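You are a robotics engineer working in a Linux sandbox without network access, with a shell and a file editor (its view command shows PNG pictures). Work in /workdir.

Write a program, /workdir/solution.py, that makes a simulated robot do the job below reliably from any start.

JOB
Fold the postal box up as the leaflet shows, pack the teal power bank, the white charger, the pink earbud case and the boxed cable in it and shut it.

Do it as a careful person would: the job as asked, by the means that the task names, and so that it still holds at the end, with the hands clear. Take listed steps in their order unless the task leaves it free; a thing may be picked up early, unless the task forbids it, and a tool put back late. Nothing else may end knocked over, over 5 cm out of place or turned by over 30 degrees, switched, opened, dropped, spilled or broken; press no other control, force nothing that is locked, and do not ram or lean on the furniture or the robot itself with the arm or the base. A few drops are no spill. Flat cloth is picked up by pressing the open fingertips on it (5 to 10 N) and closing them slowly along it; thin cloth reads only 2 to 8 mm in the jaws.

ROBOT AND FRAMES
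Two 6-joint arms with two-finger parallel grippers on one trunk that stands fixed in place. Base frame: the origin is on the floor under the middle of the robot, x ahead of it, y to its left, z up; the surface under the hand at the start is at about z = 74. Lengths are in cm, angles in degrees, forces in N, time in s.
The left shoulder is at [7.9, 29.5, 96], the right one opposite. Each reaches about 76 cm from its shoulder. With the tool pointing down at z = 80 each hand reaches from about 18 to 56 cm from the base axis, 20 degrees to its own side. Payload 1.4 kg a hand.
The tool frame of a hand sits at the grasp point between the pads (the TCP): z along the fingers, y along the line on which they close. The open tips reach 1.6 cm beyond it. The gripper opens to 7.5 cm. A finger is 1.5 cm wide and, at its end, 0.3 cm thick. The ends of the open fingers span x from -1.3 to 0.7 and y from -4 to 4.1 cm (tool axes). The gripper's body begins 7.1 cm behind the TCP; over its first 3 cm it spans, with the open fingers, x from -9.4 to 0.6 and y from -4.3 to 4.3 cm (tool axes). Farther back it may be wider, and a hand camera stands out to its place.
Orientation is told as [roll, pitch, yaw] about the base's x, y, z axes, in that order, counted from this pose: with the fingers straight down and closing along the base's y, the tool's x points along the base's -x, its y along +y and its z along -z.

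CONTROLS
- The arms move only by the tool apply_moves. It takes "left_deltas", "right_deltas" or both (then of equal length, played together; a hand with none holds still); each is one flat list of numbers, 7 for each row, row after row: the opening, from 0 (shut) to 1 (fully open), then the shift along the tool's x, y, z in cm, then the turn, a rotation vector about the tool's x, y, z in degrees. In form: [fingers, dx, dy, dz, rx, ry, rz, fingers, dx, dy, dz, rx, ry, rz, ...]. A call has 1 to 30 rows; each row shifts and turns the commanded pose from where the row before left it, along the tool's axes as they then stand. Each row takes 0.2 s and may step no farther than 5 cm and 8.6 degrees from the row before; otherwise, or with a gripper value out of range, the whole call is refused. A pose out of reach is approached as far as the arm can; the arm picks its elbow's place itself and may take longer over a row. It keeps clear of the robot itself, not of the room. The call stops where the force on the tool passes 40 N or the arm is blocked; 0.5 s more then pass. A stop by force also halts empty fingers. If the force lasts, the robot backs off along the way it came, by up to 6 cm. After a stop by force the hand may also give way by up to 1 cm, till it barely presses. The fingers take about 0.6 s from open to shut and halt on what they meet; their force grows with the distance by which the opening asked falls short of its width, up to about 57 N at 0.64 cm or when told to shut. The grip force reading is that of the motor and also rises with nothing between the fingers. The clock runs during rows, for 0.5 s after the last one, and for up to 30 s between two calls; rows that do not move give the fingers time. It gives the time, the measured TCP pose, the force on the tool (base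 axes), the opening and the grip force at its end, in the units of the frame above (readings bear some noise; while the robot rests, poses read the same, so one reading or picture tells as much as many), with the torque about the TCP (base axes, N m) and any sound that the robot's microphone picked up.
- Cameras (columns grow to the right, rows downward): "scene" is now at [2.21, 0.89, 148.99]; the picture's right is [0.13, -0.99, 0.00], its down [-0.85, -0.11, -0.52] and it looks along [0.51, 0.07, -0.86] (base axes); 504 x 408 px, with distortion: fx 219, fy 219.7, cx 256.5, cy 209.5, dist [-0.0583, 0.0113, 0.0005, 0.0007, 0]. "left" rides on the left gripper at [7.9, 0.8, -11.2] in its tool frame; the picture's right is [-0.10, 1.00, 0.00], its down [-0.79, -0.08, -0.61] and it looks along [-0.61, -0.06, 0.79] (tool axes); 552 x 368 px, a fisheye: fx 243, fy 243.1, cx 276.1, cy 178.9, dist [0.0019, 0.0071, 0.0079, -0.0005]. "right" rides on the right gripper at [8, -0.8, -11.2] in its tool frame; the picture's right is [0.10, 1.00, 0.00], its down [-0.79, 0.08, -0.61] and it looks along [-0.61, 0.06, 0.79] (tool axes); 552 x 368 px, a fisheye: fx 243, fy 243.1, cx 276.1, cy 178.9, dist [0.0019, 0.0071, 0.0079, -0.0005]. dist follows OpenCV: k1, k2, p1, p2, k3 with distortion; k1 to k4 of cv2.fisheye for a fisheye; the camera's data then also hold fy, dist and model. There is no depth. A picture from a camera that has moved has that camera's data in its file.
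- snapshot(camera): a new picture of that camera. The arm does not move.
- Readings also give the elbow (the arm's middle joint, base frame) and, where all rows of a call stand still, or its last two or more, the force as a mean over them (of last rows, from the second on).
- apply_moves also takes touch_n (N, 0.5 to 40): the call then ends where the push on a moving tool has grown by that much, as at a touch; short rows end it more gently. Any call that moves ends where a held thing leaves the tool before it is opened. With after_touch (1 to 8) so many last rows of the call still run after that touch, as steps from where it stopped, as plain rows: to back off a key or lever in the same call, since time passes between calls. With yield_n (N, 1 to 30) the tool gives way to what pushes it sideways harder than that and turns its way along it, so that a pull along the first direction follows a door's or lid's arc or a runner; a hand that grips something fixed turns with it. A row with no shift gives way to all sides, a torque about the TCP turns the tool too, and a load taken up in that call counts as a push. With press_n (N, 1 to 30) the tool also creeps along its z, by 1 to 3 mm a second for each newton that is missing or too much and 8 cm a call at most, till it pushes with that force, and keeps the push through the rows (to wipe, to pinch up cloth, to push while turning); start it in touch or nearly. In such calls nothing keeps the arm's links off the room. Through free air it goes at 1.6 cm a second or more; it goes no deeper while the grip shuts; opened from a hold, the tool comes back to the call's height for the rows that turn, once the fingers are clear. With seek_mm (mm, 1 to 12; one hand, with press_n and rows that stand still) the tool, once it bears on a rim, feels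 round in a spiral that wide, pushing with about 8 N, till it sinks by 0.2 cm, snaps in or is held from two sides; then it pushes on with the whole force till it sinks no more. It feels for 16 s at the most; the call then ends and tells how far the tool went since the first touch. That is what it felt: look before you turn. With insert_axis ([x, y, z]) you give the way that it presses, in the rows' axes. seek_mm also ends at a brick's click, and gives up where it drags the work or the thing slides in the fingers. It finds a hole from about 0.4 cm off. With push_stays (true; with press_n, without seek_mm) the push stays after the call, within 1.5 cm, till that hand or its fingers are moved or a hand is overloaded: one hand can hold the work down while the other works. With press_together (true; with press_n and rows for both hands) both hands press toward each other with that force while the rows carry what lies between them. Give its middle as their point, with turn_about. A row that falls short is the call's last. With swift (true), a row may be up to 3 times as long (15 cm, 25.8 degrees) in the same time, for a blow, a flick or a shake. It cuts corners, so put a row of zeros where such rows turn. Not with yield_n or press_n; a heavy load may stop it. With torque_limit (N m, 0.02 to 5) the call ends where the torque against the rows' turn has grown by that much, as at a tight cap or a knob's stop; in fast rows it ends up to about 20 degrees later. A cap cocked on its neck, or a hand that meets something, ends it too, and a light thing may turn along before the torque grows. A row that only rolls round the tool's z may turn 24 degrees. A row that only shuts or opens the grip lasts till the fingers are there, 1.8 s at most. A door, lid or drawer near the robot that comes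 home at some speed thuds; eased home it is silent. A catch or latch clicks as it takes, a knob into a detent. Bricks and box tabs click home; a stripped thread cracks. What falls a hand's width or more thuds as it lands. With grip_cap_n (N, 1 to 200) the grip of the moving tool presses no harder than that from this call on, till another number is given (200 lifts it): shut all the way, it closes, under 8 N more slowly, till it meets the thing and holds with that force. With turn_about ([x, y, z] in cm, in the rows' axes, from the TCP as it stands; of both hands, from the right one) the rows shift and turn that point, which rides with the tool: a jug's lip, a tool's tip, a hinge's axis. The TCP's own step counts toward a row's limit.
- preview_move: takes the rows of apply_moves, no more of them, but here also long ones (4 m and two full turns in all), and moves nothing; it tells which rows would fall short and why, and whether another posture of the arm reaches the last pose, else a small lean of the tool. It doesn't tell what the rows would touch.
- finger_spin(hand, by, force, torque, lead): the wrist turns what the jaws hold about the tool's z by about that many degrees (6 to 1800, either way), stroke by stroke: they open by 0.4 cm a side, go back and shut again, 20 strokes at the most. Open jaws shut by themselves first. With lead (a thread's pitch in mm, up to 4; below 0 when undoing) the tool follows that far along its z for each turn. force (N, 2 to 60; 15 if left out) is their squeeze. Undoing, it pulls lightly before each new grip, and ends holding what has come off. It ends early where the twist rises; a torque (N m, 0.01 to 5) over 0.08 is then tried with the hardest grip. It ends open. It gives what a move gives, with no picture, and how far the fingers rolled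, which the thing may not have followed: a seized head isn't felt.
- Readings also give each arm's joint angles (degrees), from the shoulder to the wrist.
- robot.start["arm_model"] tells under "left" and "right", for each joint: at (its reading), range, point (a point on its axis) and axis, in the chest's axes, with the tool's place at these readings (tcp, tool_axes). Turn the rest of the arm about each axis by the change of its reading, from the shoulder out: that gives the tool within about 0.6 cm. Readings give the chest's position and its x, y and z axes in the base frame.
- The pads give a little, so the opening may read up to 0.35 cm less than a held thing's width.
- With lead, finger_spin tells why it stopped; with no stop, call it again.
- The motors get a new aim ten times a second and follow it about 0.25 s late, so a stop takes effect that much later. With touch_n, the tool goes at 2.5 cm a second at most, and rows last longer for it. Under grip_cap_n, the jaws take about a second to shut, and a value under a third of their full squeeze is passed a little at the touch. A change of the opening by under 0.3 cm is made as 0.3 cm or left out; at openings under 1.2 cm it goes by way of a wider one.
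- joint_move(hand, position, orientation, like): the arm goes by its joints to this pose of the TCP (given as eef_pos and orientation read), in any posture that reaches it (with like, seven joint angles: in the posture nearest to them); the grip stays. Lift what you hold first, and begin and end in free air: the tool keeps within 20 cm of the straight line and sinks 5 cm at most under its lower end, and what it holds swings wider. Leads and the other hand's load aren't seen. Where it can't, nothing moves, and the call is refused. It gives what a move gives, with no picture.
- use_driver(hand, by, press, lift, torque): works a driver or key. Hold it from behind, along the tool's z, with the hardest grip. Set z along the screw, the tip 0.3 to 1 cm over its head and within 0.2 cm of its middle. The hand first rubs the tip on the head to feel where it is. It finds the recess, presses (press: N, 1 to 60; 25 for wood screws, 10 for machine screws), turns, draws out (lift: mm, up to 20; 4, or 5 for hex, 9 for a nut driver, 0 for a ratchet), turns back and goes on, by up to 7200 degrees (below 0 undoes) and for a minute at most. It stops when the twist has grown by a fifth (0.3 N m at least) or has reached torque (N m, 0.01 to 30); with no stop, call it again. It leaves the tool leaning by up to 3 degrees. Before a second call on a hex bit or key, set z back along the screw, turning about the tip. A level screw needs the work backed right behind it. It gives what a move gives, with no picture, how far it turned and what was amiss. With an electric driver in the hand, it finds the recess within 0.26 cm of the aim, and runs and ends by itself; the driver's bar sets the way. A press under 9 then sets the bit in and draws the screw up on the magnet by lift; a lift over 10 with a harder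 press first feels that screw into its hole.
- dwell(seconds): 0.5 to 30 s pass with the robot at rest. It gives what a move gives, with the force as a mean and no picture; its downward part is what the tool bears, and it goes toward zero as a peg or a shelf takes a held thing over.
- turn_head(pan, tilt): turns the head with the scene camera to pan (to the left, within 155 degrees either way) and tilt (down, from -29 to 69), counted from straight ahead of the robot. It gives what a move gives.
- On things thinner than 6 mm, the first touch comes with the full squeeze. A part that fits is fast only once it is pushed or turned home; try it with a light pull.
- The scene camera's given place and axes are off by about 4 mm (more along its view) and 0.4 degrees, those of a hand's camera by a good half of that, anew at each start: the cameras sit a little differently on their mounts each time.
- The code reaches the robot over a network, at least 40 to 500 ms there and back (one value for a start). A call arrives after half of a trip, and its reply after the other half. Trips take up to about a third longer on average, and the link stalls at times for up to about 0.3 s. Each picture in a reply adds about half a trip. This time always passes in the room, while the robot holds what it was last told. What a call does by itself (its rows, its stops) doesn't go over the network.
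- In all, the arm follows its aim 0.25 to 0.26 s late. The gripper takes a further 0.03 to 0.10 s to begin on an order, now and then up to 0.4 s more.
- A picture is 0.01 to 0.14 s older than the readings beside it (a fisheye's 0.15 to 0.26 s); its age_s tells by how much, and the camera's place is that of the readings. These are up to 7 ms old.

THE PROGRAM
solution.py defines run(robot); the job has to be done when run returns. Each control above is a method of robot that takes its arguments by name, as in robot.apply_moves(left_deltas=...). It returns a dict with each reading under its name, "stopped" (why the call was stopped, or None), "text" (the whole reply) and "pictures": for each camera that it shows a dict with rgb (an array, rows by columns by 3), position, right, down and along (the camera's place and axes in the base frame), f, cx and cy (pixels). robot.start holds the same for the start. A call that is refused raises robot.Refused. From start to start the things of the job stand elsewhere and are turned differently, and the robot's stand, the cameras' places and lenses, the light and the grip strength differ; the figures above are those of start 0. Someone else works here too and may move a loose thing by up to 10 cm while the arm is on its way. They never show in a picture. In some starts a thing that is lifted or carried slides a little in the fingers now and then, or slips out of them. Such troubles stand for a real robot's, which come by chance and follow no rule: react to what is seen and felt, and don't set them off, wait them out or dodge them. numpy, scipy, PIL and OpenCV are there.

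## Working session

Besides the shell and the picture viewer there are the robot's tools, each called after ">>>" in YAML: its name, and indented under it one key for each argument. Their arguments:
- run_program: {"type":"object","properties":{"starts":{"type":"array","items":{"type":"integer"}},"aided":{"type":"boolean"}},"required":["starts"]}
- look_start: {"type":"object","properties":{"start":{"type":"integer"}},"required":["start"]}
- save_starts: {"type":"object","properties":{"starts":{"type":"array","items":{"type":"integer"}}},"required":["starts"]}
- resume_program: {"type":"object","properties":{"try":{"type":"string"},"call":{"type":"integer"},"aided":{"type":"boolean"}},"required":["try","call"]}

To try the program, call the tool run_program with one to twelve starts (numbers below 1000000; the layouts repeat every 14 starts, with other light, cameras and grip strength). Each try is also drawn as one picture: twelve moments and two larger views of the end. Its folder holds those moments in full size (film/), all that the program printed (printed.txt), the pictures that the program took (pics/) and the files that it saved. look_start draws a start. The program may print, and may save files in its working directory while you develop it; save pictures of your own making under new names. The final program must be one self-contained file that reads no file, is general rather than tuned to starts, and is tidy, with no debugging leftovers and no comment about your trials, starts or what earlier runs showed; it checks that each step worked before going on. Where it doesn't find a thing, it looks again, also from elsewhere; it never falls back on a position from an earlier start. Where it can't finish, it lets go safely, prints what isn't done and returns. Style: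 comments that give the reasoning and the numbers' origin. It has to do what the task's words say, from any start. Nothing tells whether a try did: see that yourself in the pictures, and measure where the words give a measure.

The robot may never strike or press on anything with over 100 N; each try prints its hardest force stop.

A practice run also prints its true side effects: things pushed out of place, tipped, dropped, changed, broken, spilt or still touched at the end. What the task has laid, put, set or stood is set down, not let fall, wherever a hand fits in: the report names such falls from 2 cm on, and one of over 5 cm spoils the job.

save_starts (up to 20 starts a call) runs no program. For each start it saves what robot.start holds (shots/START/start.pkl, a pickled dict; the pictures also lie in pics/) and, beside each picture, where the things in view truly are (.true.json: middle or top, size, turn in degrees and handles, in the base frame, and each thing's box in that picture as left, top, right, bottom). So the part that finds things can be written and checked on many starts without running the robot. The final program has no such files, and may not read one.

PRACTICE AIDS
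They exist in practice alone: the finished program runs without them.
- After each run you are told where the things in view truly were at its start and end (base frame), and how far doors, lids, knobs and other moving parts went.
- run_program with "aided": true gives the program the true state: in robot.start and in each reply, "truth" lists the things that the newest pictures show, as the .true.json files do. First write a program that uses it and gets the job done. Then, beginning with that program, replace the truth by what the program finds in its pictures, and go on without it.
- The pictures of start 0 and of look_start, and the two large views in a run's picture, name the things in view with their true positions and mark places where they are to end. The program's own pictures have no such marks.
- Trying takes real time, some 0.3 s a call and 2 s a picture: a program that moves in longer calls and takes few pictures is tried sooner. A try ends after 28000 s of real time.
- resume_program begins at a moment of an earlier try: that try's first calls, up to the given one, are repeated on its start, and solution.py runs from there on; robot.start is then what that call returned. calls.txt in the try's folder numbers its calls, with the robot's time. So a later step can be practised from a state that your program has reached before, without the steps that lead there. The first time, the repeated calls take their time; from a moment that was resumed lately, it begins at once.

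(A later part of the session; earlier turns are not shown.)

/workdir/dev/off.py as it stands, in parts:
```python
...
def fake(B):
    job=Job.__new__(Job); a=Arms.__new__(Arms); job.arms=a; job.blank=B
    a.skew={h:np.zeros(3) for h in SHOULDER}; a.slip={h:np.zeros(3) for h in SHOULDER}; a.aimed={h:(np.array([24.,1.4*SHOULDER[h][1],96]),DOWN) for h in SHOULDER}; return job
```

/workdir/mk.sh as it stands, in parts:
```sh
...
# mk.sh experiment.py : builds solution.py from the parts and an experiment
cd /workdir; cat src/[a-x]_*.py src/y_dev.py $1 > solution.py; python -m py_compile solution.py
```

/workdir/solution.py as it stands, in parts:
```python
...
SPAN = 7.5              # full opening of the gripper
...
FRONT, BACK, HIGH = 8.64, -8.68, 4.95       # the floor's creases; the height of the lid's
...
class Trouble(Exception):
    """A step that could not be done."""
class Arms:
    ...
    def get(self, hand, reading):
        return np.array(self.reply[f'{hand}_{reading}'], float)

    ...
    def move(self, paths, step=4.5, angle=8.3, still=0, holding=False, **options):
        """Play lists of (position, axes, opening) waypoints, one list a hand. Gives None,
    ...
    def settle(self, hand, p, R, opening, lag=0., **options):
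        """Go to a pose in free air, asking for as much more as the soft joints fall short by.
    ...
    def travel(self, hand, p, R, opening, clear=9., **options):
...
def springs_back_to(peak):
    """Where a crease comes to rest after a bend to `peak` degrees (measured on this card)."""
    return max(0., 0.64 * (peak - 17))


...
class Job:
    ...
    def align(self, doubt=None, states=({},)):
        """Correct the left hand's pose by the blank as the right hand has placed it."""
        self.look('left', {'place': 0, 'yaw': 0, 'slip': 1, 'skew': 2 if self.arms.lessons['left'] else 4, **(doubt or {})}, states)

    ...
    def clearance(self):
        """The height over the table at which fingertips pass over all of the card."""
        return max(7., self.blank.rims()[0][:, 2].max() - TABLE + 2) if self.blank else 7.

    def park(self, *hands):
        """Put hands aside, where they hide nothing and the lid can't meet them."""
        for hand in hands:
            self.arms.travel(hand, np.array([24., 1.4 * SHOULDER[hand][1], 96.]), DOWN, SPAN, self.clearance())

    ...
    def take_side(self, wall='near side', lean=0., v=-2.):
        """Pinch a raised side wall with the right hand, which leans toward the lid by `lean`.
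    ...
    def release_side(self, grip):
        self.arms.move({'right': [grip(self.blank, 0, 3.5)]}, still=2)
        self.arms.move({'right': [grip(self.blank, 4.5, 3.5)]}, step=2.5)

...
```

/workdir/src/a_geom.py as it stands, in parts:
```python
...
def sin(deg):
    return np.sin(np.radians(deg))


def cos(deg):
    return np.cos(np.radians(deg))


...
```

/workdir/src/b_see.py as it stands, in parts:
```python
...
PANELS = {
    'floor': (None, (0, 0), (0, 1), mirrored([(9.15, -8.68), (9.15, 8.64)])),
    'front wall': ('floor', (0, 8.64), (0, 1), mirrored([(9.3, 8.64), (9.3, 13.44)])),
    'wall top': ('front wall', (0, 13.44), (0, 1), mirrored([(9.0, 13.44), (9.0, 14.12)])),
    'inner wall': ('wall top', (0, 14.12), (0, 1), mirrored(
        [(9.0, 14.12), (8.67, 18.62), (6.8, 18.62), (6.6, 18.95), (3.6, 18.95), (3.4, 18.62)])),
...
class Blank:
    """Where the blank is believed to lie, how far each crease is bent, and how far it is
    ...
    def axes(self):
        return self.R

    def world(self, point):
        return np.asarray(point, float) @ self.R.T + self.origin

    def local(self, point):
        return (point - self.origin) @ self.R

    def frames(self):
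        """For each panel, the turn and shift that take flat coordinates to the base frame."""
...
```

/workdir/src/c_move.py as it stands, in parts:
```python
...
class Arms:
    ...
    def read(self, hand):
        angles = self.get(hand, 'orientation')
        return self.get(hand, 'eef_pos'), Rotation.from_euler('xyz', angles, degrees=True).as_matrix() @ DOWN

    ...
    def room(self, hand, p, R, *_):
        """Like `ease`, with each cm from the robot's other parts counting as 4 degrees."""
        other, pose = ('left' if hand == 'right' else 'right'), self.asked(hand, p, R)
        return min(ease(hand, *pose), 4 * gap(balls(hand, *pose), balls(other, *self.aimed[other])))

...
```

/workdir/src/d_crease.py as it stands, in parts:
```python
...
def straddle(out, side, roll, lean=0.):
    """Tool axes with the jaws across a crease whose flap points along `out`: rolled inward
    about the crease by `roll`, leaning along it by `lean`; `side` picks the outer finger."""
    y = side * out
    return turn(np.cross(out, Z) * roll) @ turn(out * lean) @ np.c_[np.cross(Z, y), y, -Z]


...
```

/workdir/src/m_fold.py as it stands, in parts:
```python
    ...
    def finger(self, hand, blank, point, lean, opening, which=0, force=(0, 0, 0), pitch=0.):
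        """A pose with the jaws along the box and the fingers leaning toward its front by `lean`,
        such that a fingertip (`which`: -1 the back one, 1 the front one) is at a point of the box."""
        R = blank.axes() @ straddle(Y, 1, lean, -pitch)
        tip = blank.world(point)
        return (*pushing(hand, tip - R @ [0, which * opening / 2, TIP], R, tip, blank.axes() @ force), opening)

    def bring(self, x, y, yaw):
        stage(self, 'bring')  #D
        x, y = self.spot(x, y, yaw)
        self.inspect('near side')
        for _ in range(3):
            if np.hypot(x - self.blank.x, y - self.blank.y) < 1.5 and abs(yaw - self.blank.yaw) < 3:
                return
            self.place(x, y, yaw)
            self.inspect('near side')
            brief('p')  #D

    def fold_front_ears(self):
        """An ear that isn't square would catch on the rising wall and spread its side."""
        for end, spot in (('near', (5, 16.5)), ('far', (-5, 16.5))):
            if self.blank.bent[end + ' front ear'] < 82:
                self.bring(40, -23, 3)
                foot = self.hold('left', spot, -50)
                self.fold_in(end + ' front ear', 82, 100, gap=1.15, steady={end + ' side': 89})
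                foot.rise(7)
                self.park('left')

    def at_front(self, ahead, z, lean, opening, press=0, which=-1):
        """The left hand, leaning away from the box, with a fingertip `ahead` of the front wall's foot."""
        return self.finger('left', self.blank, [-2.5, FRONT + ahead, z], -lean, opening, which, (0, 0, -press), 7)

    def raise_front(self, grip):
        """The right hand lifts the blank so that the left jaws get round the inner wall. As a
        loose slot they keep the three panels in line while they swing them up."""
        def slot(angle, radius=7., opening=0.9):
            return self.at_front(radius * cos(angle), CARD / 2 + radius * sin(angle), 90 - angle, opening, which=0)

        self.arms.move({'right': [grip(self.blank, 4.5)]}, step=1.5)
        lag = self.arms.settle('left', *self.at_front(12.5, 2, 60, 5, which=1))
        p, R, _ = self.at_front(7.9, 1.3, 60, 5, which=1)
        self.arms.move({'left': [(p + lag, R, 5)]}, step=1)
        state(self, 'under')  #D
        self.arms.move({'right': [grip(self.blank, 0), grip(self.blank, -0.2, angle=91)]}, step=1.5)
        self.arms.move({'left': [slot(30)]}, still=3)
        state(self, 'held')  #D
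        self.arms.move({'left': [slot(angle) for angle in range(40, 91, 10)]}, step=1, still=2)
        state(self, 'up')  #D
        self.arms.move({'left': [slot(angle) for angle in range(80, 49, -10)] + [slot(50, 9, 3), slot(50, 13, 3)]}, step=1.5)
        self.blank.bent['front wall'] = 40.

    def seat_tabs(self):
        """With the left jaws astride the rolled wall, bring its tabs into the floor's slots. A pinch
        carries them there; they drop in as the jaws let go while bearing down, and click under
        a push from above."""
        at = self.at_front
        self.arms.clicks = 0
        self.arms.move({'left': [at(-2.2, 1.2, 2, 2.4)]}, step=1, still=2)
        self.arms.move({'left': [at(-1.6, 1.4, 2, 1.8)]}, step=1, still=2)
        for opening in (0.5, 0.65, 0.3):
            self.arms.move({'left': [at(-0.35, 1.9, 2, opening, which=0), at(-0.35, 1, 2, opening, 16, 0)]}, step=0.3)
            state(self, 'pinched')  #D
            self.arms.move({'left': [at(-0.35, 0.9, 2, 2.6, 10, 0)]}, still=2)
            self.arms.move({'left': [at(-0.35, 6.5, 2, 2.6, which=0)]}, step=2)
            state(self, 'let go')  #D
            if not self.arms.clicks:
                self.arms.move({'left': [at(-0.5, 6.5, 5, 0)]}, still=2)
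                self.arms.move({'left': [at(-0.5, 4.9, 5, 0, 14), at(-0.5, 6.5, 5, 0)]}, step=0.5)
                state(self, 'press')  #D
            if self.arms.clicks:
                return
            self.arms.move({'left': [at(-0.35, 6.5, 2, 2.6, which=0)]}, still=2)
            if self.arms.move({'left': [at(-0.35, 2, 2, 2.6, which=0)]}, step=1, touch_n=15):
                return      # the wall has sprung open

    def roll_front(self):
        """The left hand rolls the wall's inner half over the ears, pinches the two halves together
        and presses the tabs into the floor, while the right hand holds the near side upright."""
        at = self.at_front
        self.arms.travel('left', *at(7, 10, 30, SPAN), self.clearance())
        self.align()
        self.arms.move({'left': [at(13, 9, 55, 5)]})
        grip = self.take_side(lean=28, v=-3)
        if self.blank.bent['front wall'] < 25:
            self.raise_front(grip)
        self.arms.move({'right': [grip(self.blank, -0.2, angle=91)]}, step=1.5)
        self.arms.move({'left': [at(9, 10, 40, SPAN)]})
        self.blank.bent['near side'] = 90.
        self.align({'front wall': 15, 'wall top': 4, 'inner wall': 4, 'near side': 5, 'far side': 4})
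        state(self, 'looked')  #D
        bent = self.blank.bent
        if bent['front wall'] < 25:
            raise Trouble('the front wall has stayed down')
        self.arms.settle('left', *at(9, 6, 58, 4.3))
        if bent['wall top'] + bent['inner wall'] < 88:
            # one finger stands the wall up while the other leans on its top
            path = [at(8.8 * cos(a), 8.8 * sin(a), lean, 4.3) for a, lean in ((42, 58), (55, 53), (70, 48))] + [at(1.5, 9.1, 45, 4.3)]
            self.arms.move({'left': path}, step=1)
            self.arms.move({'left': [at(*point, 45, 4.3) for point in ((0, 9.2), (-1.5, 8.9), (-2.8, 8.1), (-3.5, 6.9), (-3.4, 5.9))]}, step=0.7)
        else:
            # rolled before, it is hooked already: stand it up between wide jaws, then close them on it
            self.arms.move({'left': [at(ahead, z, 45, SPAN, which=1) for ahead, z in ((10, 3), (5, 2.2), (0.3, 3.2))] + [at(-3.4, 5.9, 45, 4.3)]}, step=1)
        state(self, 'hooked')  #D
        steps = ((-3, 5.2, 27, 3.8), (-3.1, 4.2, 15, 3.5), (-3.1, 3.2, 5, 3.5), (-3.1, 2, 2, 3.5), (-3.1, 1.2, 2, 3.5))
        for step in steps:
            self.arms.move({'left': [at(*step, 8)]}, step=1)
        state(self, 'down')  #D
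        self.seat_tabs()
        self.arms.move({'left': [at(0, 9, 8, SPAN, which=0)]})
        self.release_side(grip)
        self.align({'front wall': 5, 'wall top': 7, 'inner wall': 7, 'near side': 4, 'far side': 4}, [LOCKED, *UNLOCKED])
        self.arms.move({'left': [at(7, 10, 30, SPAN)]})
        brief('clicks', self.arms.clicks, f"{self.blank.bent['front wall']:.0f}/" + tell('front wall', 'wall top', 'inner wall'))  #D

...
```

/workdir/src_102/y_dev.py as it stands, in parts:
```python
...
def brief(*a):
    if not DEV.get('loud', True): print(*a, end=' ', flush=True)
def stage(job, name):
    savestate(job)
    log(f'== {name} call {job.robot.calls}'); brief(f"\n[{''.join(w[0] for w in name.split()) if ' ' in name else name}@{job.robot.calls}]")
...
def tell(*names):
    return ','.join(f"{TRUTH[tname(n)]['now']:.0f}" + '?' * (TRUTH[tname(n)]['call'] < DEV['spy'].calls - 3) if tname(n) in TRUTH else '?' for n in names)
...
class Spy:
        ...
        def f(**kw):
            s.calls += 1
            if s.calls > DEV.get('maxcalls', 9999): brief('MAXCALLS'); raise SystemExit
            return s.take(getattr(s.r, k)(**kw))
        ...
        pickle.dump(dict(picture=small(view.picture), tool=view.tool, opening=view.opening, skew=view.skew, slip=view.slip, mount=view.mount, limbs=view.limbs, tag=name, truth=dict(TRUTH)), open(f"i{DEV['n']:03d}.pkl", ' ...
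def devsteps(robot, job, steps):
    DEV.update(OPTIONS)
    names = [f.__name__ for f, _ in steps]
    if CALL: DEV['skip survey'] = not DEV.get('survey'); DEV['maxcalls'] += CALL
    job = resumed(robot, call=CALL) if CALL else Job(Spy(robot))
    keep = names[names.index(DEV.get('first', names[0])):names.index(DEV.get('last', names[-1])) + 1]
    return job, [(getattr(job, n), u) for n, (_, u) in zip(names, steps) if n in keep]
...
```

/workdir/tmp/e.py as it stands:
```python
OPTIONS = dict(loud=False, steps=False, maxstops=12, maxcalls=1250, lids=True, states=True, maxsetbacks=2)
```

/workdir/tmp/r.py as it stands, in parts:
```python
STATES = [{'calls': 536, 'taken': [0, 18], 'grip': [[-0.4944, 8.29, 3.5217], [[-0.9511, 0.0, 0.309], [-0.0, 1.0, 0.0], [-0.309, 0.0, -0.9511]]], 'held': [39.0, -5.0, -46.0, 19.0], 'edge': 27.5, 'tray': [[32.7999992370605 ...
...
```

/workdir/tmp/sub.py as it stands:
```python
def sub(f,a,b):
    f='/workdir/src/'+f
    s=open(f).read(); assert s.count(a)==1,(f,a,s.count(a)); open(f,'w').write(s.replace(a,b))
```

```bash
cd /workdir; cat dev/off.py; sed -n 36,105p src/a_geom.py; cat tmp/t4.py | head -30; cat tmp/sub.py
```

```text
import glob
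exec(''.join(open(f).read() for f in sorted(glob.glob('/workdir/src/*.py'))))
np.set_printoptions(suppress=True,precision=1,linewidth=200,legacy='1.25')
def fake(B):
    job=Job.__new__(Job); a=Arms.__new__(Arms); job.arms=a; job.blank=B
    a.skew={h:np.zeros(3) for h in SHOULDER}; a.slip={h:np.zeros(3) for h in SHOULDER}; a.aimed={h:(np.array([24.,1.4*SHOULDER[h][1],96]),DOWN) for h in SHOULDER}; return job

def turn_of(matrix):
    return Rotation.from_matrix(matrix).as_rotvec(degrees=True)


def wrist(hand, p, R):
    """The wrist's centre, from the first joint's axis (lengths from arm_model)."""
    return p - 16.63 * R[:, 2] - 4.4 * R[:, 0] - SHOULDER[hand]


def joints(hand, p, R):
    """Joint angles for a tool pose, the reach that the arm has left (cm), and each joint's
    line as a point and an axis."""
    side = 1 if hand == 'right' else -1
    w, z = wrist(hand, p, R), R[:, 2]
    out = unit(w * [1, 1, 0])
    across = np.cross(Z, out)
    pitch = np.degrees(np.arctan2(z @ out, z[2])) % 360
    sway = np.degrees(np.arcsin(np.clip(z @ across, -1, 1)))
    x, h = w @ out - 2 - 7.38 * sin(pitch), w[2] - 7.38 * cos(pitch)
    upper, fore, far = 26.4, 25.22, np.hypot(x, h)
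    bend = np.degrees(np.arccos(np.clip((far**2 - upper**2 - fore**2) / (2 * upper * fore), -1, 1)))
    lift = np.degrees(np.arctan2(x, h) - np.arctan2(fore * sin(bend), upper + fore * cos(bend)))
    front = cos(pitch) * out - sin(pitch) * Z
    roll = np.degrees(np.arctan2(front @ R[:, 1], front @ R[:, 0]))
    angles = [side * np.degrees(np.arctan2(w[1], w[0])), lift, bend + 13.75,
              pitch - lift - bend - 13.75, 90 - side * sway, -side * roll]
    points = [0 * Z, 2 * out, (2 + upper * sin(lift)) * out + upper * cos(lift) * Z, (2 + x) * out + h * Z, w, w]
    return np.array(angles), upper + fore - far, (SHOULDER[hand] + points, np.array([Z, across, across, across, front, z]))


def pushing(hand, p, R, point, force):
    """The pose to ask for so that the soft arm stays at (p, R) while its `point` exerts `force`."""
    points, axes = joints(hand, p, R)[2]
    torques = np.sum(axes * np.cross(point - points, force), axis=1) / 100
    # degrees per N m, from the lag of the readings behind the command under load
    spins = axes * (torques * [0.16, 0.14, 0.17, 1.9, 1.9, 1.9])[:, None]
    return p + np.radians(np.cross(spins, p - points).sum(axis=0)), turn(spins.sum(axis=0)) @ R


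def ease(hand, p, R):
    """Degrees between a pose and the nearest joint limit; negative if out of reach."""
    q, spare, _ = joints(hand, p, R)
    if spare <= 0:
        return 5 * spare
    return min(np.min(q - [-148, -88, 14, -88, 2, -118]), np.min([173, 118, 175, 88, 178, 118] - q))


# Balls that stand for an arm where the robot keeps the two apart, fitted to preview_move's
# answers: link (0 forearm, 1 wrist, 2 hand), centre in that link's axes, radius.
BALLS = np.array([(0, -2.8, 5.6, 2, 1.9), (0, -8, 0, 4, 3.5), (0, 1.7, 0, -1.1, 4.7), (1, -5.4, 0, -3.1, 3.2),
                  (1, 0.4, 0, 6.7, 3.4), (1, -1.9, 0, -0.4, 3.6), (2, -4.7, 0, -15.1, 3.3), (2, -8, 0, -9.6, 2.6),
                  (2, -6.7, 5.3, -9, 1.2), (2, -6.7, -5.3, -9, 1.2), (2, -2.6, 0, -6.3, 2.8), (2, 0, 0, 0.5, 1.3),
                  (2, 8.5, 0, -12, 2), (2, 3.9, 0, -12, 1.2)])


def balls(hand, p, R):
    points, axes = joints(hand, p, R)[2]
    links = [(points[k], np.c_[a, axes[1], np.cross(a, axes[1])])
             for k in (3, 4) for a in [unit(points[k] - points[k - 1])]] + [(p, R)]
    return np.array([links[int(b[0])][0] + links[int(b[0])][1] @ b[1:4] for b in BALLS])


def gap(one, other):
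    """Room (cm) between an arm's balls and the other arm's, the robot's table-high base and
    the arm's own post; the last two are fitted like the balls, but only to 2 cm."""
    x, y, z = one.T
    base = np.hypot(np.maximum(x - 16.8, 0), np.maximum(z - 86.6, 0))
    post = np.hypot(np.hypot(x - 3.8, abs(y) - 30), np.maximum(z - 96, 0)) - 7.3
    return np.min(np.c_[distance.cdist(one, other) - BALLS[:, 4], base - 1, post - 1] - BALLS[:, 4:])
exec(open('/workdir/dev/off.py').read())
DEV.update(dry=True,loud=False)
import os; os.chdir('/workdir/tmp')
for x,y,yaw in [(41.5,-22,6),(40,-22,0),(39,-22,6),(39,-24,10),(40,-18,0),(40,-14,1),(39,-18,6),(39,-22,15),(39,-26,0),(41.5,-26,6)]:
    s=''
    for end, spot in (('near', (5, 16.5)), ('far', (-5, 16.5))):
        B=Blank(x,y,yaw); B.bent.update({'near side':78,'far side':78}); job=fake(B)
        foot=Foothold(job.arms,'left',B,spot,Y,1,0.,-50); p,R,_=foot.pose(0,20); job.arms.aimed['left']=(p,R)
        name=end+' front ear'
        t=job.twist(name,100,{end+' side':89}); t2=job.twist(name,118,{end+' side':89}); B.bent[name]=52
        s+=f" | {end} L{job.arms.ease('left',*foot.pose()):.0f} {t} {t2} hem {job.hem(name,1.15)}"
    print(x,y,yaw,s)
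def sub(f,a,b):
    f='/workdir/src/'+f
    s=open(f).read(); assert s.count(a)==1,(f,a,s.count(a)); open(f,'w').write(s.replace(a,b))
```

```bash
cd /workdir; cat > tmp/t5.py <<'E'
exec(open('/workdir/dev/off.py').read())
DEV.update(dry=True,loud=False)
def rightgrip(B,angle=86,lean=28,v=-3):
    out=np.array([-1.,0,0]); R=B.axes()@straddle(out,1,angle-90,lean*out[0])
    return B.world([-9.15,v,-0.2]+3.6*(out*cos(angle)+Z*sin(angle))),R
for x,y,yaw in [(40,-14,1),(41.5,-15,1),(39,-18,1),(41.5,-18,3)]:
    B=Blank(x,y,yaw); B.bent.update({'near side':86,'far side':77}); job=fake(B); job.arms.aimed['right']=rightgrip(B)
    print(x,y,yaw,'right',round(job.arms.room('right',*rightgrip(B))))
    for end in ('near','far'):
        name=end+' front ear'; s=np.sign(PANELS[name][1][0])
        for lean in (0,15,25,35):
            row=[]
            for pitch in (-10,0,10,20,30):
                r=[]
                for a in (-25,0,45,90,128):
                    F,t=Blank(x,y,yaw,{**B.bent,name:a}).frames()[name]
                    pt=B.local(F@[s*11.9,8.31+3.8,-0.7]+t)
                    r.append(job.arms.room('left',*job.finger('left',B,pt,-lean,0,pitch=pitch)))
                    if a in (-25,128): r.append(job.arms.room('left',*job.finger('left',B,[*pt[:2],7.5],-lean,0,pitch=pitch)))
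                row.append(round(min(r)))
            print('  ',end,lean,row)
E
python tmp/t5.py
```

```text
40 -14 1 right 23
   near 0 [-1, 7, -4, -12, -12]
   near 15 [16, 5, -5, -12, -12]
   near 25 [13, 3, -8, -12, -12]
   near 35 [11, 0, -10, -12, -12]
   far 0 [-53, -36, -18, 0, 12]
   far 15 [-37, -18, 9, 24, 19]
   far 25 [-28, -8, 36, 29, 24]
   far 35 [-20, 15, 42, 35, 29]
41.5 -15 1 right 29
   near 0 [-8, 11, 0, -11, -12]
   near 15 [20, 9, -2, -12, -12]
   near 25 [18, 7, -3, -12, -12]
   near 35 [16, 5, -4, -12, -12]
   far 0 [-62, -45, -27, -9, 12]
   far 15 [-46, -27, -8, 24, 19]
   far 25 [-37, -16, 20, 29, 24]
   far 35 [-28, -6, 39, 35, 29]
39 -18 1 right 19
   near 0 [-10, 5, -4, -12, -12]
   near 15 [13, 3, -6, -12, -12]
   near 25 [10, 0, -8, -12, -12]
   near 35 [7, -4, -12, -12, -12]
   far 0 [-60, -43, -26, -9, 12]
   far 15 [-42, -24, -5, 24, 19]
   far 25 [-31, -11, 28, 29, 24]
   far 35 [-22, 0, 42, 35, 29]
41.5 -18 3 right 29
   near 0 [-17, -5, -1, -12, -12]
   near 15 [19, 8, -3, -12, -12]
   near 25 [16, 5, -5, -12, -12]
   near 35 [14, 3, -7, -12, -12]
   far 0 [-66, -50, -33, -16, 7]
   far 15 [-48, -30, -12, 24, 19]
   far 25 [-38, -18, 12, 29, 24]
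   far 35 [-27, -6, 37, 35, 29]
```

```bash
cd /workdir; sed -i "s/for pitch in (-10,0,10,20,30)/for pitch in ((-22,-18,-14,-10,-6) if end=='near' else (15,20,25))/; s/for lean in (0,15,25,35)/for lean in (15,22,30)/; s/(39,-18,1),(41.5,-18,3)/(38.5,-14,-3),(38.5,-19,1),(42,-18,4)/" tmp/t5.py; python tmp/t5.py
```

```text
40 -14 1 right 23
   near 15 [6, 15, 20, 16, 11]
   near 22 [18, 22, 18, 14, 10]
   near 30 [25, 20, 16, 12, 8]
   far 15 [26, 24, 21]
   far 22 [31, 28, 25]
   far 30 [36, 32, 29]
41.5 -15 1 right 29
   near 15 [-5, 5, 16, 20, 16]
   near 22 [9, 19, 23, 19, 15]
   near 30 [23, 26, 22, 17, 13]
   far 15 [12, 24, 21]
   far 22 [31, 28, 25]
   far 30 [36, 32, 29]
38.5 -14 -3 right 17
   near 15 [6, 15, 18, 14, 10]
   near 22 [16, 22, 17, 13, 9]
   near 30 [24, 20, 16, 11, 7]
   far 15 [26, 24, 21]
   far 22 [31, 28, 25]
   far 30 [36, 32, 29]
38.5 -19 1 right 17
   near 15 [-6, 4, 15, 11, 7]
   near 22 [13, 18, 14, 9, 6]
   near 30 [19, 15, 11, 7, 3]
   far 15 [17, 24, 21]
   far 22 [31, 28, 25]
   far 30 [36, 32, 29]
42 -18 4 right 31
   near 15 [-12, -6, 3, 18, 15]
   near 22 [-3, 16, 22, 18, 14]
   near 30 [23, 24, 20, 16, 11]
   far 15 [-3, 24, 21]
   far 22 [26, 28, 25]
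   far 30 [36, 32, 29]
```

```bash
cd /workdir; cp -r src src_104; python - <<'E'
exec(open('tmp/sub.py').read())
s=open('src/m_fold.py').read()
a=s.index("    def fold_front_ears(self):"); b=s.index("    def at_front(")
s=s[:a]+'''    def push_ear(self, name, peak):
        """The left hand's shut fingers push a front ear round its crease to `peak` degrees."""
        blank, side, start = self.blank, np.sign(PANELS[name][1][0]), self.blank.bent[name]

        def at(angle, rise=0.):
            F, t = Blank(blank.x, blank.y, blank.yaw, {**blank.bent, name: angle}).frames()[name]
            # the fingertips' middle is 0.65 cm from the corner of them that leads
            return self.finger('left', blank, blank.local(F @ [side * 11.9, 12.1, -0.65] + t) + rise * Z, -28, 0, pitch=19 * side)

        self.arms.move({'left': [at(start - 34, 5)]})
        self.arms.move({'left': [at(angle) for angle in np.linspace(start - 34, peak - 10, 9)]}, step=2)
        self.arms.settle('left', *at(peak))
        state(self, 'pushed')  #D
        self.arms.move({'left': [at(peak - 30), at(peak - 60), at(peak - 60, 5), self.at_front(7, 10, 30, SPAN)]}, step=3)
        self.blank.bent[name] = max(start, springs_back_to(peak))
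        self.align({name: 15})

    def fold_front_ears(self):
        """The ears are to stay at about 68 degrees. With less they catch on the rising wall; with
        much more they don't lean on it, and its inner half would sweep them into the box."""
        self.bring(40, -14, 1)
        stage(self, 'front ears')  #D
        self.arms.travel('left', *self.at_front(7, 10, 30, SPAN), self.clearance())
        self.align()
        grip = self.take_side(lean=28, v=-3)
        self.arms.move({'right': [grip(self.blank, -0.2, angle=86)]}, step=1.5)
        self.blank.bent['near side'] = 86.
        self.align({'near side': 5})
        for name in ('near front ear', 'far front ear'):
            for peak in (122, 132, 142, None):
                if self.blank.bent[name] >= 63:
                    break
                if peak is None:
                    raise Trouble(f'the {name} does not stay in')
                self.push_ear(name, peak)
                brief(f"{self.blank.bent[name]:.0f}/{tell(name, PANELS[name][0])}")  #D
        self.release_side(grip)
        self.park('left')

'''+s[b:]
a=s.index("    def seat_tabs(self):"); b=s.index("    def roll_front(self):")
s=s[:a]+'''    def seat_tabs(self):
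        """With the left jaws astride the rolled wall, bring its tabs into the floor's slots."""
        at = self.at_front
        self.arms.clicks = 0
        self.arms.move({'left': [at(-0.4, 1.7, 2, 0, which=0)]}, step=0.15, still=4, grip_cap_n=DEV.get('cap', 14))
        state(self, 'pinched')  #D
        for z, push in ((1.4, 15), (1.1, 28)):
            self.arms.move({'left': [at(-0.4, z, 2, 0, push, 0)]}, step=0.2, still=2)
            state(self, 'slid')  #D
        self.arms.move({'left': [at(-0.4, 1, 2, 2.6, 10, 0)]}, still=2, grip_cap_n=200)
        self.arms.move({'left': [at(-0.4, 6.5, 2, 2.6, which=0)]}, step=2)
        state(self, 'let go')  #D

'''+s[b:]
a=s.index("            self.arms.move({'left': [at(*point, 45, 4.3) for point in ((0, 9.2)"); b=s.index("        self.seat_tabs()")
s=s[:a]+'''            arc = [at(-4.35 * sin(a), HIGH + 0.1 + 4.3 * cos(a), lean, wide) for a, lean, wide in ((0, 45, 4.3), (20, 45, 5.3), (40, 40, 5.3), (60, 30, 5.3), (75, 20, 5.3))]
            self.arms.move({'left': arc}, step=0.7)
        else:
            # rolled before, it is hooked already: stand it up between wide jaws, then close them on it
            self.arms.move({'left': [at(ahead, z, 45, SPAN, which=1) for ahead, z in ((10, 3), (5, 2.2), (0.3, 3.2))] + [at(-3.4, 5.9, 45, 4.3)]}, step=1)
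        state(self, 'hooked')  #D
        for step in ((-4.35, 5.1, 10, 5., 6), (-4.2, 4.1, 5, 4.6, 8), (-3.9, 3.1, 2, 4.25, 8), (-3.3, 2.2, 2, 3.65, 6), (-2.5, 1.5, 2, 2.85, 3)):
            self.arms.move({'left': [at(*step)]}, step=0.6)
            state(self, 'down')  #D
'''+s[b:]
open('src/m_fold.py','w').write(s)
sub('m_fold.py',"grip(self.blank, 0), grip(self.blank, -0.2, angle=91)]}, step=1.5)","grip(self.blank, 0), grip(self.blank, -0.2, angle=78)]}, step=1.5)")
sub('m_fold.py',"        state(self, 'up')  #D\n","        state(self, 'up')  #D\n        self.arms.move({'right': [grip(self.blank, -0.2, angle=90)]}, step=1.5)\n")
sub('m_fold.py',"        self.arms.move({'right': [grip(self.blank, -0.2, angle=91)]}, step=1.5)\n        self.arms.move({'left': [at(9","        self.arms.move({'right': [grip(self.blank, -0.2, angle=90)]}, step=1.5)\n        self.arms.move({'left': [at(9")
sub('m_fold.py',"        for _ in range(3):\n            self.bring(40, -14, 1)\n            stage(self, 'front')","        for _ in range(DEV.get('rolls', 3)):\n            self.bring(40, -14, 1)\n            stage(self, 'front')")
sub('y_dev.py',"def devsteps(robot, job, steps):\n    DEV.update(OPTIONS)\n","""MOMENTS = []
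def devsteps(robot, job, steps):
    global CALL, STATES
    DEV.update(OPTIONS)
    if MOMENTS:
        _, CALL, first, state = min(MOMENTS, key=lambda m: abs(m[0] - robot.start['clock'])); STATES = [state]
        if first: DEV['first'] = first
""")
E
cat > rm.sh <<'E'
#!/bin/bash
# rm.sh TRY:CALL[:first] ... : builds solution.py from tmp/e.py for several resumed moments
cd /workdir; python - "$@" <<'P'
import sys,json
M=[]
for a in sys.argv[1:]:
    t,c,*f=a.split(':'); c=int(c)
    S=[d for d in map(json.loads,open(f'runs/{t}/states.txt')) if d['calls']<=c][-1]
    clock=[float(l.split()[1]) for l in open(f'runs/{t}/calls.txt') if l.split()[0]==str(c)][0]
    M.append((clock,c,f[0] if f else None,S)); print(t,c,clock,S['calls'])
open('tmp/r.py','w').write(f'MOMENTS = {M}\n'+open('tmp/e.py').read())
P
./mk.sh tmp/r.py
E
chmod +x rm.sh; echo "OPTIONS = dict(loud=True, maxstops=4, maxcalls=250, states=True, maxsetbacks=0, last='fold_front', rolls=1)" > tmp/e.py; ./rm.sh 104_start17:427:fold_front 104_start18:342:fold_front_ears
```

```text
104_start17 427 545.1 427
104_start18 342 430.3 342
```

>>> resume_program:
  try: "104_start17"
  call: 427
  aided: true

```text
start 17: the program ran to its end; ended at 625 s after 78 calls; force stops 0; side effects: none; picture: runs/105_start17/film.png
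truly, at the start (base frame, cm): postal box middle [48.0, -6.6, 74.1], turned -178.0 degrees; teal power bank middle [50.2, 21.2, 75.7], turned 24.0 degrees; postal box inside top [48.0, -6.8, 74.3], turned -178.0 degrees; white charger middle [57.5, 24.5, 75.7], turned 24.0 degrees; pink earbud case middle [64.3, 27.4, 75.7], turned 24.0 degrees; boxed cable middle [71.6, 30.6, 75.6], turned 24.0 degrees; postal box right side middle [36.5, -7.0, 74.1], turned to 0.0 degrees (shut 90.0, open 0.0); postal box right front ear middle [36.1, 4.2, 74.1], turned to -0.0 degrees (shut 90.0, open 0.0); postal box right back ear middle [36.8, -18.0, 74.1], turned to 0.0 degrees (shut 90.0, open 0.0); postal box front wall middle [47.7, 4.4, 74.1], turned to -0.0 degrees (shut 90.0, open 0.0); postal box inner wall middle [47.5, 9.9, 74.1], turned to 0.0 degrees (shut 90.0, open 0.0); postal box wall top middle [47.6, 7.2, 74.1], turned to -0.0 degrees (shut 90.0, open 0.0); work tray middle [61.2, 25.6, 74.3], turned 24.0 degrees; postal box back wall middle [48.4, -17.7, 74.1], turned to -0.0 degrees (shut 90.0, open 0.0); postal box right lid wing middle [38.1, -28.9, 74.1], turned to 0.0 degrees (shut 90.0, open 0.0); postal box lid middle [48.7, -28.3, 74.1], turned to 0.0 degrees (shut 90.0, open 0.0)
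truly, at the end (base frame, cm): postal box middle [39.7, -14.0, 74.1], turned -179.0 degrees; teal power bank middle [50.2, 21.2, 75.7], turned 24.0 degrees; postal box inside top [39.7, -14.1, 74.3], turned -179.0 degrees; white charger middle [57.5, 24.5, 75.7], turned 24.0 degrees; pink earbud case middle [64.3, 27.4, 75.7], turned 24.0 degrees; boxed cable middle [71.6, 30.6, 75.6], turned 24.0 degrees; postal box right side middle [30.1, -14.2, 76.5], turned to 80.3 degrees (shut 90.0, open 0.0); postal box right back ear middle [30.3, -25.2, 76.5], turned to -0.7 degrees (shut 90.0, open 0.0); postal box right front ear middle [32.8, -5.7, 77.0], turned to 89.0 degrees (shut 90.0, open 0.0); postal box back wall middle [39.9, -25.0, 74.2], turned to 0.0 degrees (shut 90.0, open 0.0); postal box inner wall middle [39.5, -4.3, 80.1], turned to 33.3 degrees (shut 90.0, open 0.0); postal box front wall middle [39.5, -3.8, 76.1], turned to 52.1 degrees (shut 90.0, open 0.0); postal box wall top middle [39.4, -2.5, 78.3], turned to 53.7 degrees (shut 90.0, open 0.0); postal box right lid wing middle [29.6, -36.1, 74.2], turned to 1.4 degrees (shut 90.0, open 0.0); postal box left side middle [49.3, -13.8, 76.5], turned to 78.4 degrees (shut 90.0, open 0.0); postal box left front ear middle [46.3, -5.3, 77.1], turned to 85.6 degrees (shut 90.0, open 0.0)
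truly, parts that move: postal box right side turns from 90 (shut) to 0 (open) degrees: 0 at the start, 0 to 136.8 on the way, 80.3 at the end; postal box right front ear turns from 90 (shut) to 0 (open) degrees: -0 at the start, -4.6 to 169 on the way, 89 at the end; postal box right back ear turns from 90 (shut) to 0 (open) degrees: 0 at the start, -4.6 to 0.1 on the way, -0.7 at the end; postal box front wall turns from 90 (shut) to 0 (open) degrees: -0 at the start, -0.8 to 91 on the way, 52.1 at the end; postal box inner wall turns from 90 (shut) to 0 (open) degrees: 0 at the start, 0 to 63.6 on the way, 33.3 at the end; postal box wall top turns from 90 (shut) to 0 (open) degrees: -0 at the start, -0.4 to 95.8 on the way, 53.7 at the end; postal box back wall turns from 90 (shut) to 0 (open) degrees: -0 at the start, -1.5 to 1.2 on the way, 0 at the end; postal box right lid wing turns from 90 (shut) to 0 (open) degrees: 0 at the start, 0 to 1.4 on the way, 1.4 at the end
== bring call 432
  v1 r c435 0.86 at 39.6,-14.3,1 err[-0.1  0.2  0. ] [-1.8  1.3 -1.9] [ 0.1 -0.1  0.4]
== front call 435
  v2 l c438 0.92 at 39.6,-14.3,1 err[-0.1  0.2  0. ] [3.1 0.1 1.7] [ 0.1  0.4 -0.7]
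under 0,-0,0  | 61,72 | 89,89 [5.6 5.6] [-0.  2.  0.] w5.0 g1 [38.9, -15.2] 11
held 19,7,6  | 79,72 | 89,89 [6.1 3.8] [ 0.  2. -2.] w1.0 g2 [39.4, -14.6] 2
up 77,6,5  | 81,72 | 89,89 [-0.1  7.3] [-1.  4. -1.] w1.0 g1 [39.5, -14.7] 3
  v3 l c461 0.91 at 39.6,-14.3,1 err[-0.   0.1  0. ] [2.9 1.1 1.7] [ 0.1  0.2 -0.5] front wall 39/39
looked 39,1,1  | 90,72 | 89,89 [ 8.9 10.5] [0. 1. 1.] w7.5 g0 [39.6, -14.4] 0
hooked 91,58,13  | 90,78 | 102,111 [-4.   6.6] [-1.  3.  4.] w5.2 g0
down 91,77,12  | 90,87 | 103,116 [-4.4  5.2] [-2.  3.  6.] w5.3 g0
down 91,86,12  | 90,92 | 95,115 [-4.3  4.5] [ 2.  2. 13.] w4.5 g0
down 91,85,13  | 90,92 | 95,114 [-4.3  4.3] [-0.  4. 20.] w4.2 g0
down 91,84,15  | 90,92 | 96,113 [-4.  4.] [-0.  2. 28.] w4.0 g15
down 91,74,31  | 90,92 | 102,112 [-3.3  3.5] [-1.  4. 29.] w3.3 g20
pinched 91,74,33  | 90,92 | 96,110 [-3.2  3.9] [ 0.  2. 26.] w3.3 g14
slid 91,68,46  | 90,92 | 94,106 [-3.   3.1] [-0.  3. 33.] w3.2 g10
slid 89,96,64 tab -2.37 | 90,90 | 90,90 [-2.3  0.7] [ 0. -2. 15.] w2.4 g11
let go 70,61,35  | 89,82 | 89,85 [-1.7  6.4] [ 0. -0. -0.] w2.5 g0 [39.7, -14.0] 1
  v4 l c502 0.82 at 39.6,-14.3,1 err[-0.1 -0.3  0. ] [ 3.  -1.3  1.3] [ 0.1  0.1 -0.6] wall top 41/54 inner wall 52/33 far side 84/78
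Setback: the front wall does not lock
SETBACK the front wall does not lock 504
END 505 52,0,-0?,?,1,?
```

>>> resume_program:
  try: "104_start18"
  call: 342
  aided: true

```text
start 18: the program ran to its end; ended at 609 s after 141 calls; force stops 0; side effects: none; picture: runs/106_start18/film.png
truly, at the start (base frame, cm): postal box middle [44.1, -13.5, 74.1], turned 174.0 degrees; teal power bank middle [61.0, 15.6, 75.7], turned 169.0 degrees; postal box inside top [44.1, -13.7, 74.3], turned 174.0 degrees; white charger middle [53.1, 17.0, 75.7], turned 169.0 degrees; pink earbud case middle [45.9, 18.5, 75.7], turned 169.0 degrees; boxed cable middle [38.0, 20.1, 75.6], turned 169.0 degrees; postal box right side middle [32.6, -12.3, 74.1], turned to 0.0 degrees (shut 90.0, open 0.0); postal box right front ear middle [33.8, -1.1, 74.1], turned to -0.0 degrees (shut 90.0, open 0.0); postal box right back ear middle [31.5, -23.3, 74.1], turned to 0.0 degrees (shut 90.0, open 0.0); work tray middle [49.5, 18.2, 74.3], turned 169.0 degrees; postal box front wall middle [45.3, -2.5, 74.1], turned to -0.0 degrees (shut 90.0, open 0.0); postal box wall top middle [45.5, 0.2, 74.1], turned to -0.0 degrees (shut 90.0, open 0.0); postal box back wall middle [42.9, -24.6, 74.1], turned to -0.0 degrees (shut 90.0, open 0.0); postal box inner wall middle [45.8, 2.9, 74.1], turned to 0.0 degrees (shut 90.0, open 0.0); postal box right lid wing middle [31.3, -34.3, 74.1], turned to 0.0 degrees (shut 90.0, open 0.0); postal box left side middle [55.6, -14.7, 74.1], turned to 0.0 degrees (shut 90.0, open 0.0)
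truly, at the end (base frame, cm): postal box middle [40.4, -15.2, 74.1], turned 178.0 degrees; teal power bank middle [61.0, 15.6, 75.7], turned 169.0 degrees; postal box inside top [40.3, -15.4, 74.3], turned 178.0 degrees; white charger middle [53.1, 17.0, 75.7], turned 169.0 degrees; pink earbud case middle [45.9, 18.5, 75.7], turned 169.0 degrees; boxed cable middle [38.0, 20.1, 75.6], turned 169.0 degrees; postal box right side middle [30.7, -14.9, 76.5], turned to 77.2 degrees (shut 90.0, open 0.0); postal box right back ear middle [30.3, -25.9, 76.5], turned to -1.0 degrees (shut 90.0, open 0.0); postal box right front ear middle [33.7, -6.0, 77.1], turned to 77.1 degrees (shut 90.0, open 0.0); postal box back wall middle [40.0, -26.3, 74.2], turned to 0.0 degrees (shut 90.0, open 0.0); postal box inner wall middle [40.7, -5.6, 79.9], turned to 36.5 degrees (shut 90.0, open 0.0); postal box front wall middle [40.7, -5.0, 76.0], turned to 50.6 degrees (shut 90.0, open 0.0); postal box wall top middle [40.7, -3.6, 78.2], turned to 56.4 degrees (shut 90.0, open 0.0); postal box right lid wing middle [29.1, -36.8, 74.2], turned to 1.4 degrees (shut 90.0, open 0.0); postal box left side middle [50.1, -15.5, 76.5], turned to 76.3 degrees (shut 90.0, open 0.0); postal box left front ear middle [47.6, -6.5, 77.2], turned to 76.4 degrees (shut 90.0, open 0.0)
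truly, parts that move: postal box right side turns from 90 (shut) to 0 (open) degrees: 0 at the start, 0 to 135 on the way, 77.2 at the end; postal box right front ear turns from 90 (shut) to 0 (open) degrees: -0 at the start, -1.3 to 120.3 on the way, 77.1 at the end; postal box right back ear turns from 90 (shut) to 0 (open) degrees: 0 at the start, -1.3 to 0.2 on the way, -1 at the end; postal box front wall turns from 90 (shut) to 0 (open) degrees: -0 at the start, -0 to 90.6 on the way, 50.6 at the end; postal box wall top turns from 90 (shut) to 0 (open) degrees: -0 at the start, -0.1 to 97.2 on the way, 56.4 at the end; postal box back wall turns from 90 (shut) to 0 (open) degrees: -0 at the start, -0.7 to 1.1 on the way, 0 at the end; postal box inner wall turns from 90 (shut) to 0 (open) degrees: 0 at the start, -0.1 to 64.9 on the way, 36.5 at the end; postal box right lid wing turns from 90 (shut) to 0 (open) degrees: 0 at the start, 0 to 1.4 on the way, 1.4 at the end
0,-0,-0  | 84,76 | 112,-0 [-1.6  3.1] [-1.  2.  0.] w0.0 g39 [40.5, -15.2] 0
  v5 l c377 0.89 at 39.8,-14.3,0 err[-0.5  0.8  1.2] [0.8 0.1 3.6] [-1.1  0.6  0. ] near front ear 61/60
pushed 0,-0,-0  | 84,76 | 120,-0 [-2.2  3.3] [-1.  2.  0.] w0.0 g39 [40.3, -15.1] 0
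  v6 l c386 0.87 at 39.8,-14.3,0 err[-0.5  0.7  1.2] [0.9 0.  3.4] [-1.1  0.6  0.1] near front ear 67/66
pushed 0,-0,-0  | 84,74 | 66,113 [-1.6  3.6] [-2.  3. -0.] w0.0 g40 [40.2, -15.0] 0
  v7 l c395 0.88 at 39.8,-14.3,0 err[-0.4  0.7  1.2] [0.9 0.  3.1] [-1.   0.5  0. ] far front ear 61/60
pushed 0,-0,-0  | 84,69 | 66,126 [-2.4  3.5] [-1.  1.  0.] w0.0 g39
  v8 l c405 0.87 at 39.8,-14.3,0 err[-0.4  0.7  1.2] [0.8 0.2 3.1] [-0.8  0.5  0. ] far side 77/69 far front ear 69/70
== bring call 408
  v9 r c411 0.92 at 40.0,-14.4,-1 err[-0.2  0.6  0.5] [-0.   2.8  0.3] [-0.1 -0.  -0. ]
== front call 411
  v10 l c414 0.90 at 40.0,-14.4,-1 err[-0.2  0.6  0.5] [ 0.8 -0.1  2.5] [-0.5  0.4  0.1]
under 0,-0,-0  | 64,69? | 66,69 [5.4 5.8] [-1.  0.  0.] w5.0 g0 [39.6, -15.0] 12
held 16,7,6  | 79,69 | 66,69 [6.  3.8] [-0.  2. -1.] w1.0 g1 [40.1, -15.1] 2
up 75,8,6  | 77,69 | 85,83 [0.1 7.3] [-1.  4.  2.] w1.0 g1 [40.1, -15.2] 0
  v11 l c436 0.89 at 40.0,-14.4,-1 err[0.  0.7 0.5] [ 0.6 -0.1  2.9] [-0.5  0.9 -0.1] front wall 36/39 near front ear 68/85
looked 39,1,1  | 89,69 | 85,70 [9.8 9.9] [-1.  1.  0.] w7.4 g0 [40.0, -15.1] 0
hooked 91,58,14  | 89,77 | 90,112 [-4.   6.6] [-2.  5.  4.] w5.3 g0 [40.3, -15.5] 0
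down 91,78,13  | 89,88 | 90,110 [-4.3  5.1] [-1.  2.  5.] w5.3 g0
down 90,91,15  | 89,91 | 90,99 [-4.1  4.1] [-1.  2.  4.] w4.6 g0 [40.2, -15.5] 0
down 90,96,25  | 90,90 | 90,92 [-3.9  3. ] [-2.  1.  3.] w4.2 g0 [40.2, -15.4] 0
down 90,97,40  | 90,90 | 90,90 [-3.4  2.1] [-0. -1.  5.] w3.7 g1 [40.1, -15.5] 0
down 90,97,57 tab -2.79 | 90,90 | 90,90 [-2.4  1.3] [ 1. -1.  3.] w2.7 g2 [40.0, -15.5] 0
pinched 89,96,63 tab -2.38 | 90,90 | 90,90 [-1.8  1.6] [ 1. -1. -2.] w2.3 g12 [40.0, -15.3] 0
slid 89,95,64 tab -2.36 | 90,90 | 90,90 [-1.9  1.2] [-1.  1.  9.] w2.3 g12 [40.0, -15.4] 0
slid 89,95,65 tab -2.34 | 90,90 | 90,90 [-1.8  0.9] [ 0.  1. 22.] w2.3 g12
let go 74,62,38  | 88,83 | 88,87 [-1.3  6.2] [-0. -0.  0.] w2.6 g0 [40.4, -15.2] 1
  v12 l c478 0.81 at 40.0,-14.4,-1 err[-0.4  0.8  1.5] [ 0.4 -1.1  3.8] [-0.8  0.5 -0.1] wall top 44/56 inner wall 56/36 near front ear 68/77 far side 82/76 far front ear 70/76
Setback: the front wall does not lock
SETBACK the front wall does not lock 482
END 483 51,0,-0?,?,1,?
```

```bash
cd /workdir; python - <<'E'
exec(open('tmp/sub.py').read())
s=open('src/m_fold.py').read()
a=s.index("    def seat_tabs(self):"); b=s.index("    def roll_front(self):")
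s=s[:a]+'''    def seat_tabs(self):
        """With the left jaws astride the rolled wall, bring its tabs into the floor's slots."""
        at = self.at_front
        self.arms.clicks = 0
        self.arms.move({'left': [at(-2.7, 0.5, -1, 3.1, 2)]}, step=0.6, still=1)
        state(self, 'low')  #D
        self.arms.move({'left': [at(-0.4, 1.0, 3, 0, which=0)]}, step=0.2, still=4)
        state(self, 'pinched')  #D
        self.arms.move({'left': [at(-0.4, 0.8, 2, 0, 12, 0)]}, step=0.2, still=2)
        state(self, 'slid')  #D
        self.arms.move({'left': [at(-0.4, 0.8, 2, 2.6, 8, 0)]}, still=2)
        state(self, 'opened')  #D
        self.arms.move({'left': [at(-0.4, 6.5, 2, 2.6, which=0)]}, step=2)
        state(self, 'let go')  #D

'''+s[b:]
open('src/m_fold.py','w').write(s)
sub('m_fold.py',"(122, 132, 142, None)","(132, 141, 150, None)")
sub('m_fold.py',"(-3.9, 3.1, 2, 4.25, 8), (-3.3, 2.2, 2, 3.65, 6), (-2.5, 1.5, 2, 2.85, 3)):","(-4.1, 3.1, 2, 4.6, 8), (-3.8, 2.2, 2, 4.2, 6), (-3.3, 1.4, 0, 3.7, 3)):")
E
./rm.sh 104_start17:427:fold_front 104_start18:342:fold_front_ears
```

```text
104_start17 427 545.1 427
104_start18 342 430.3 342
```

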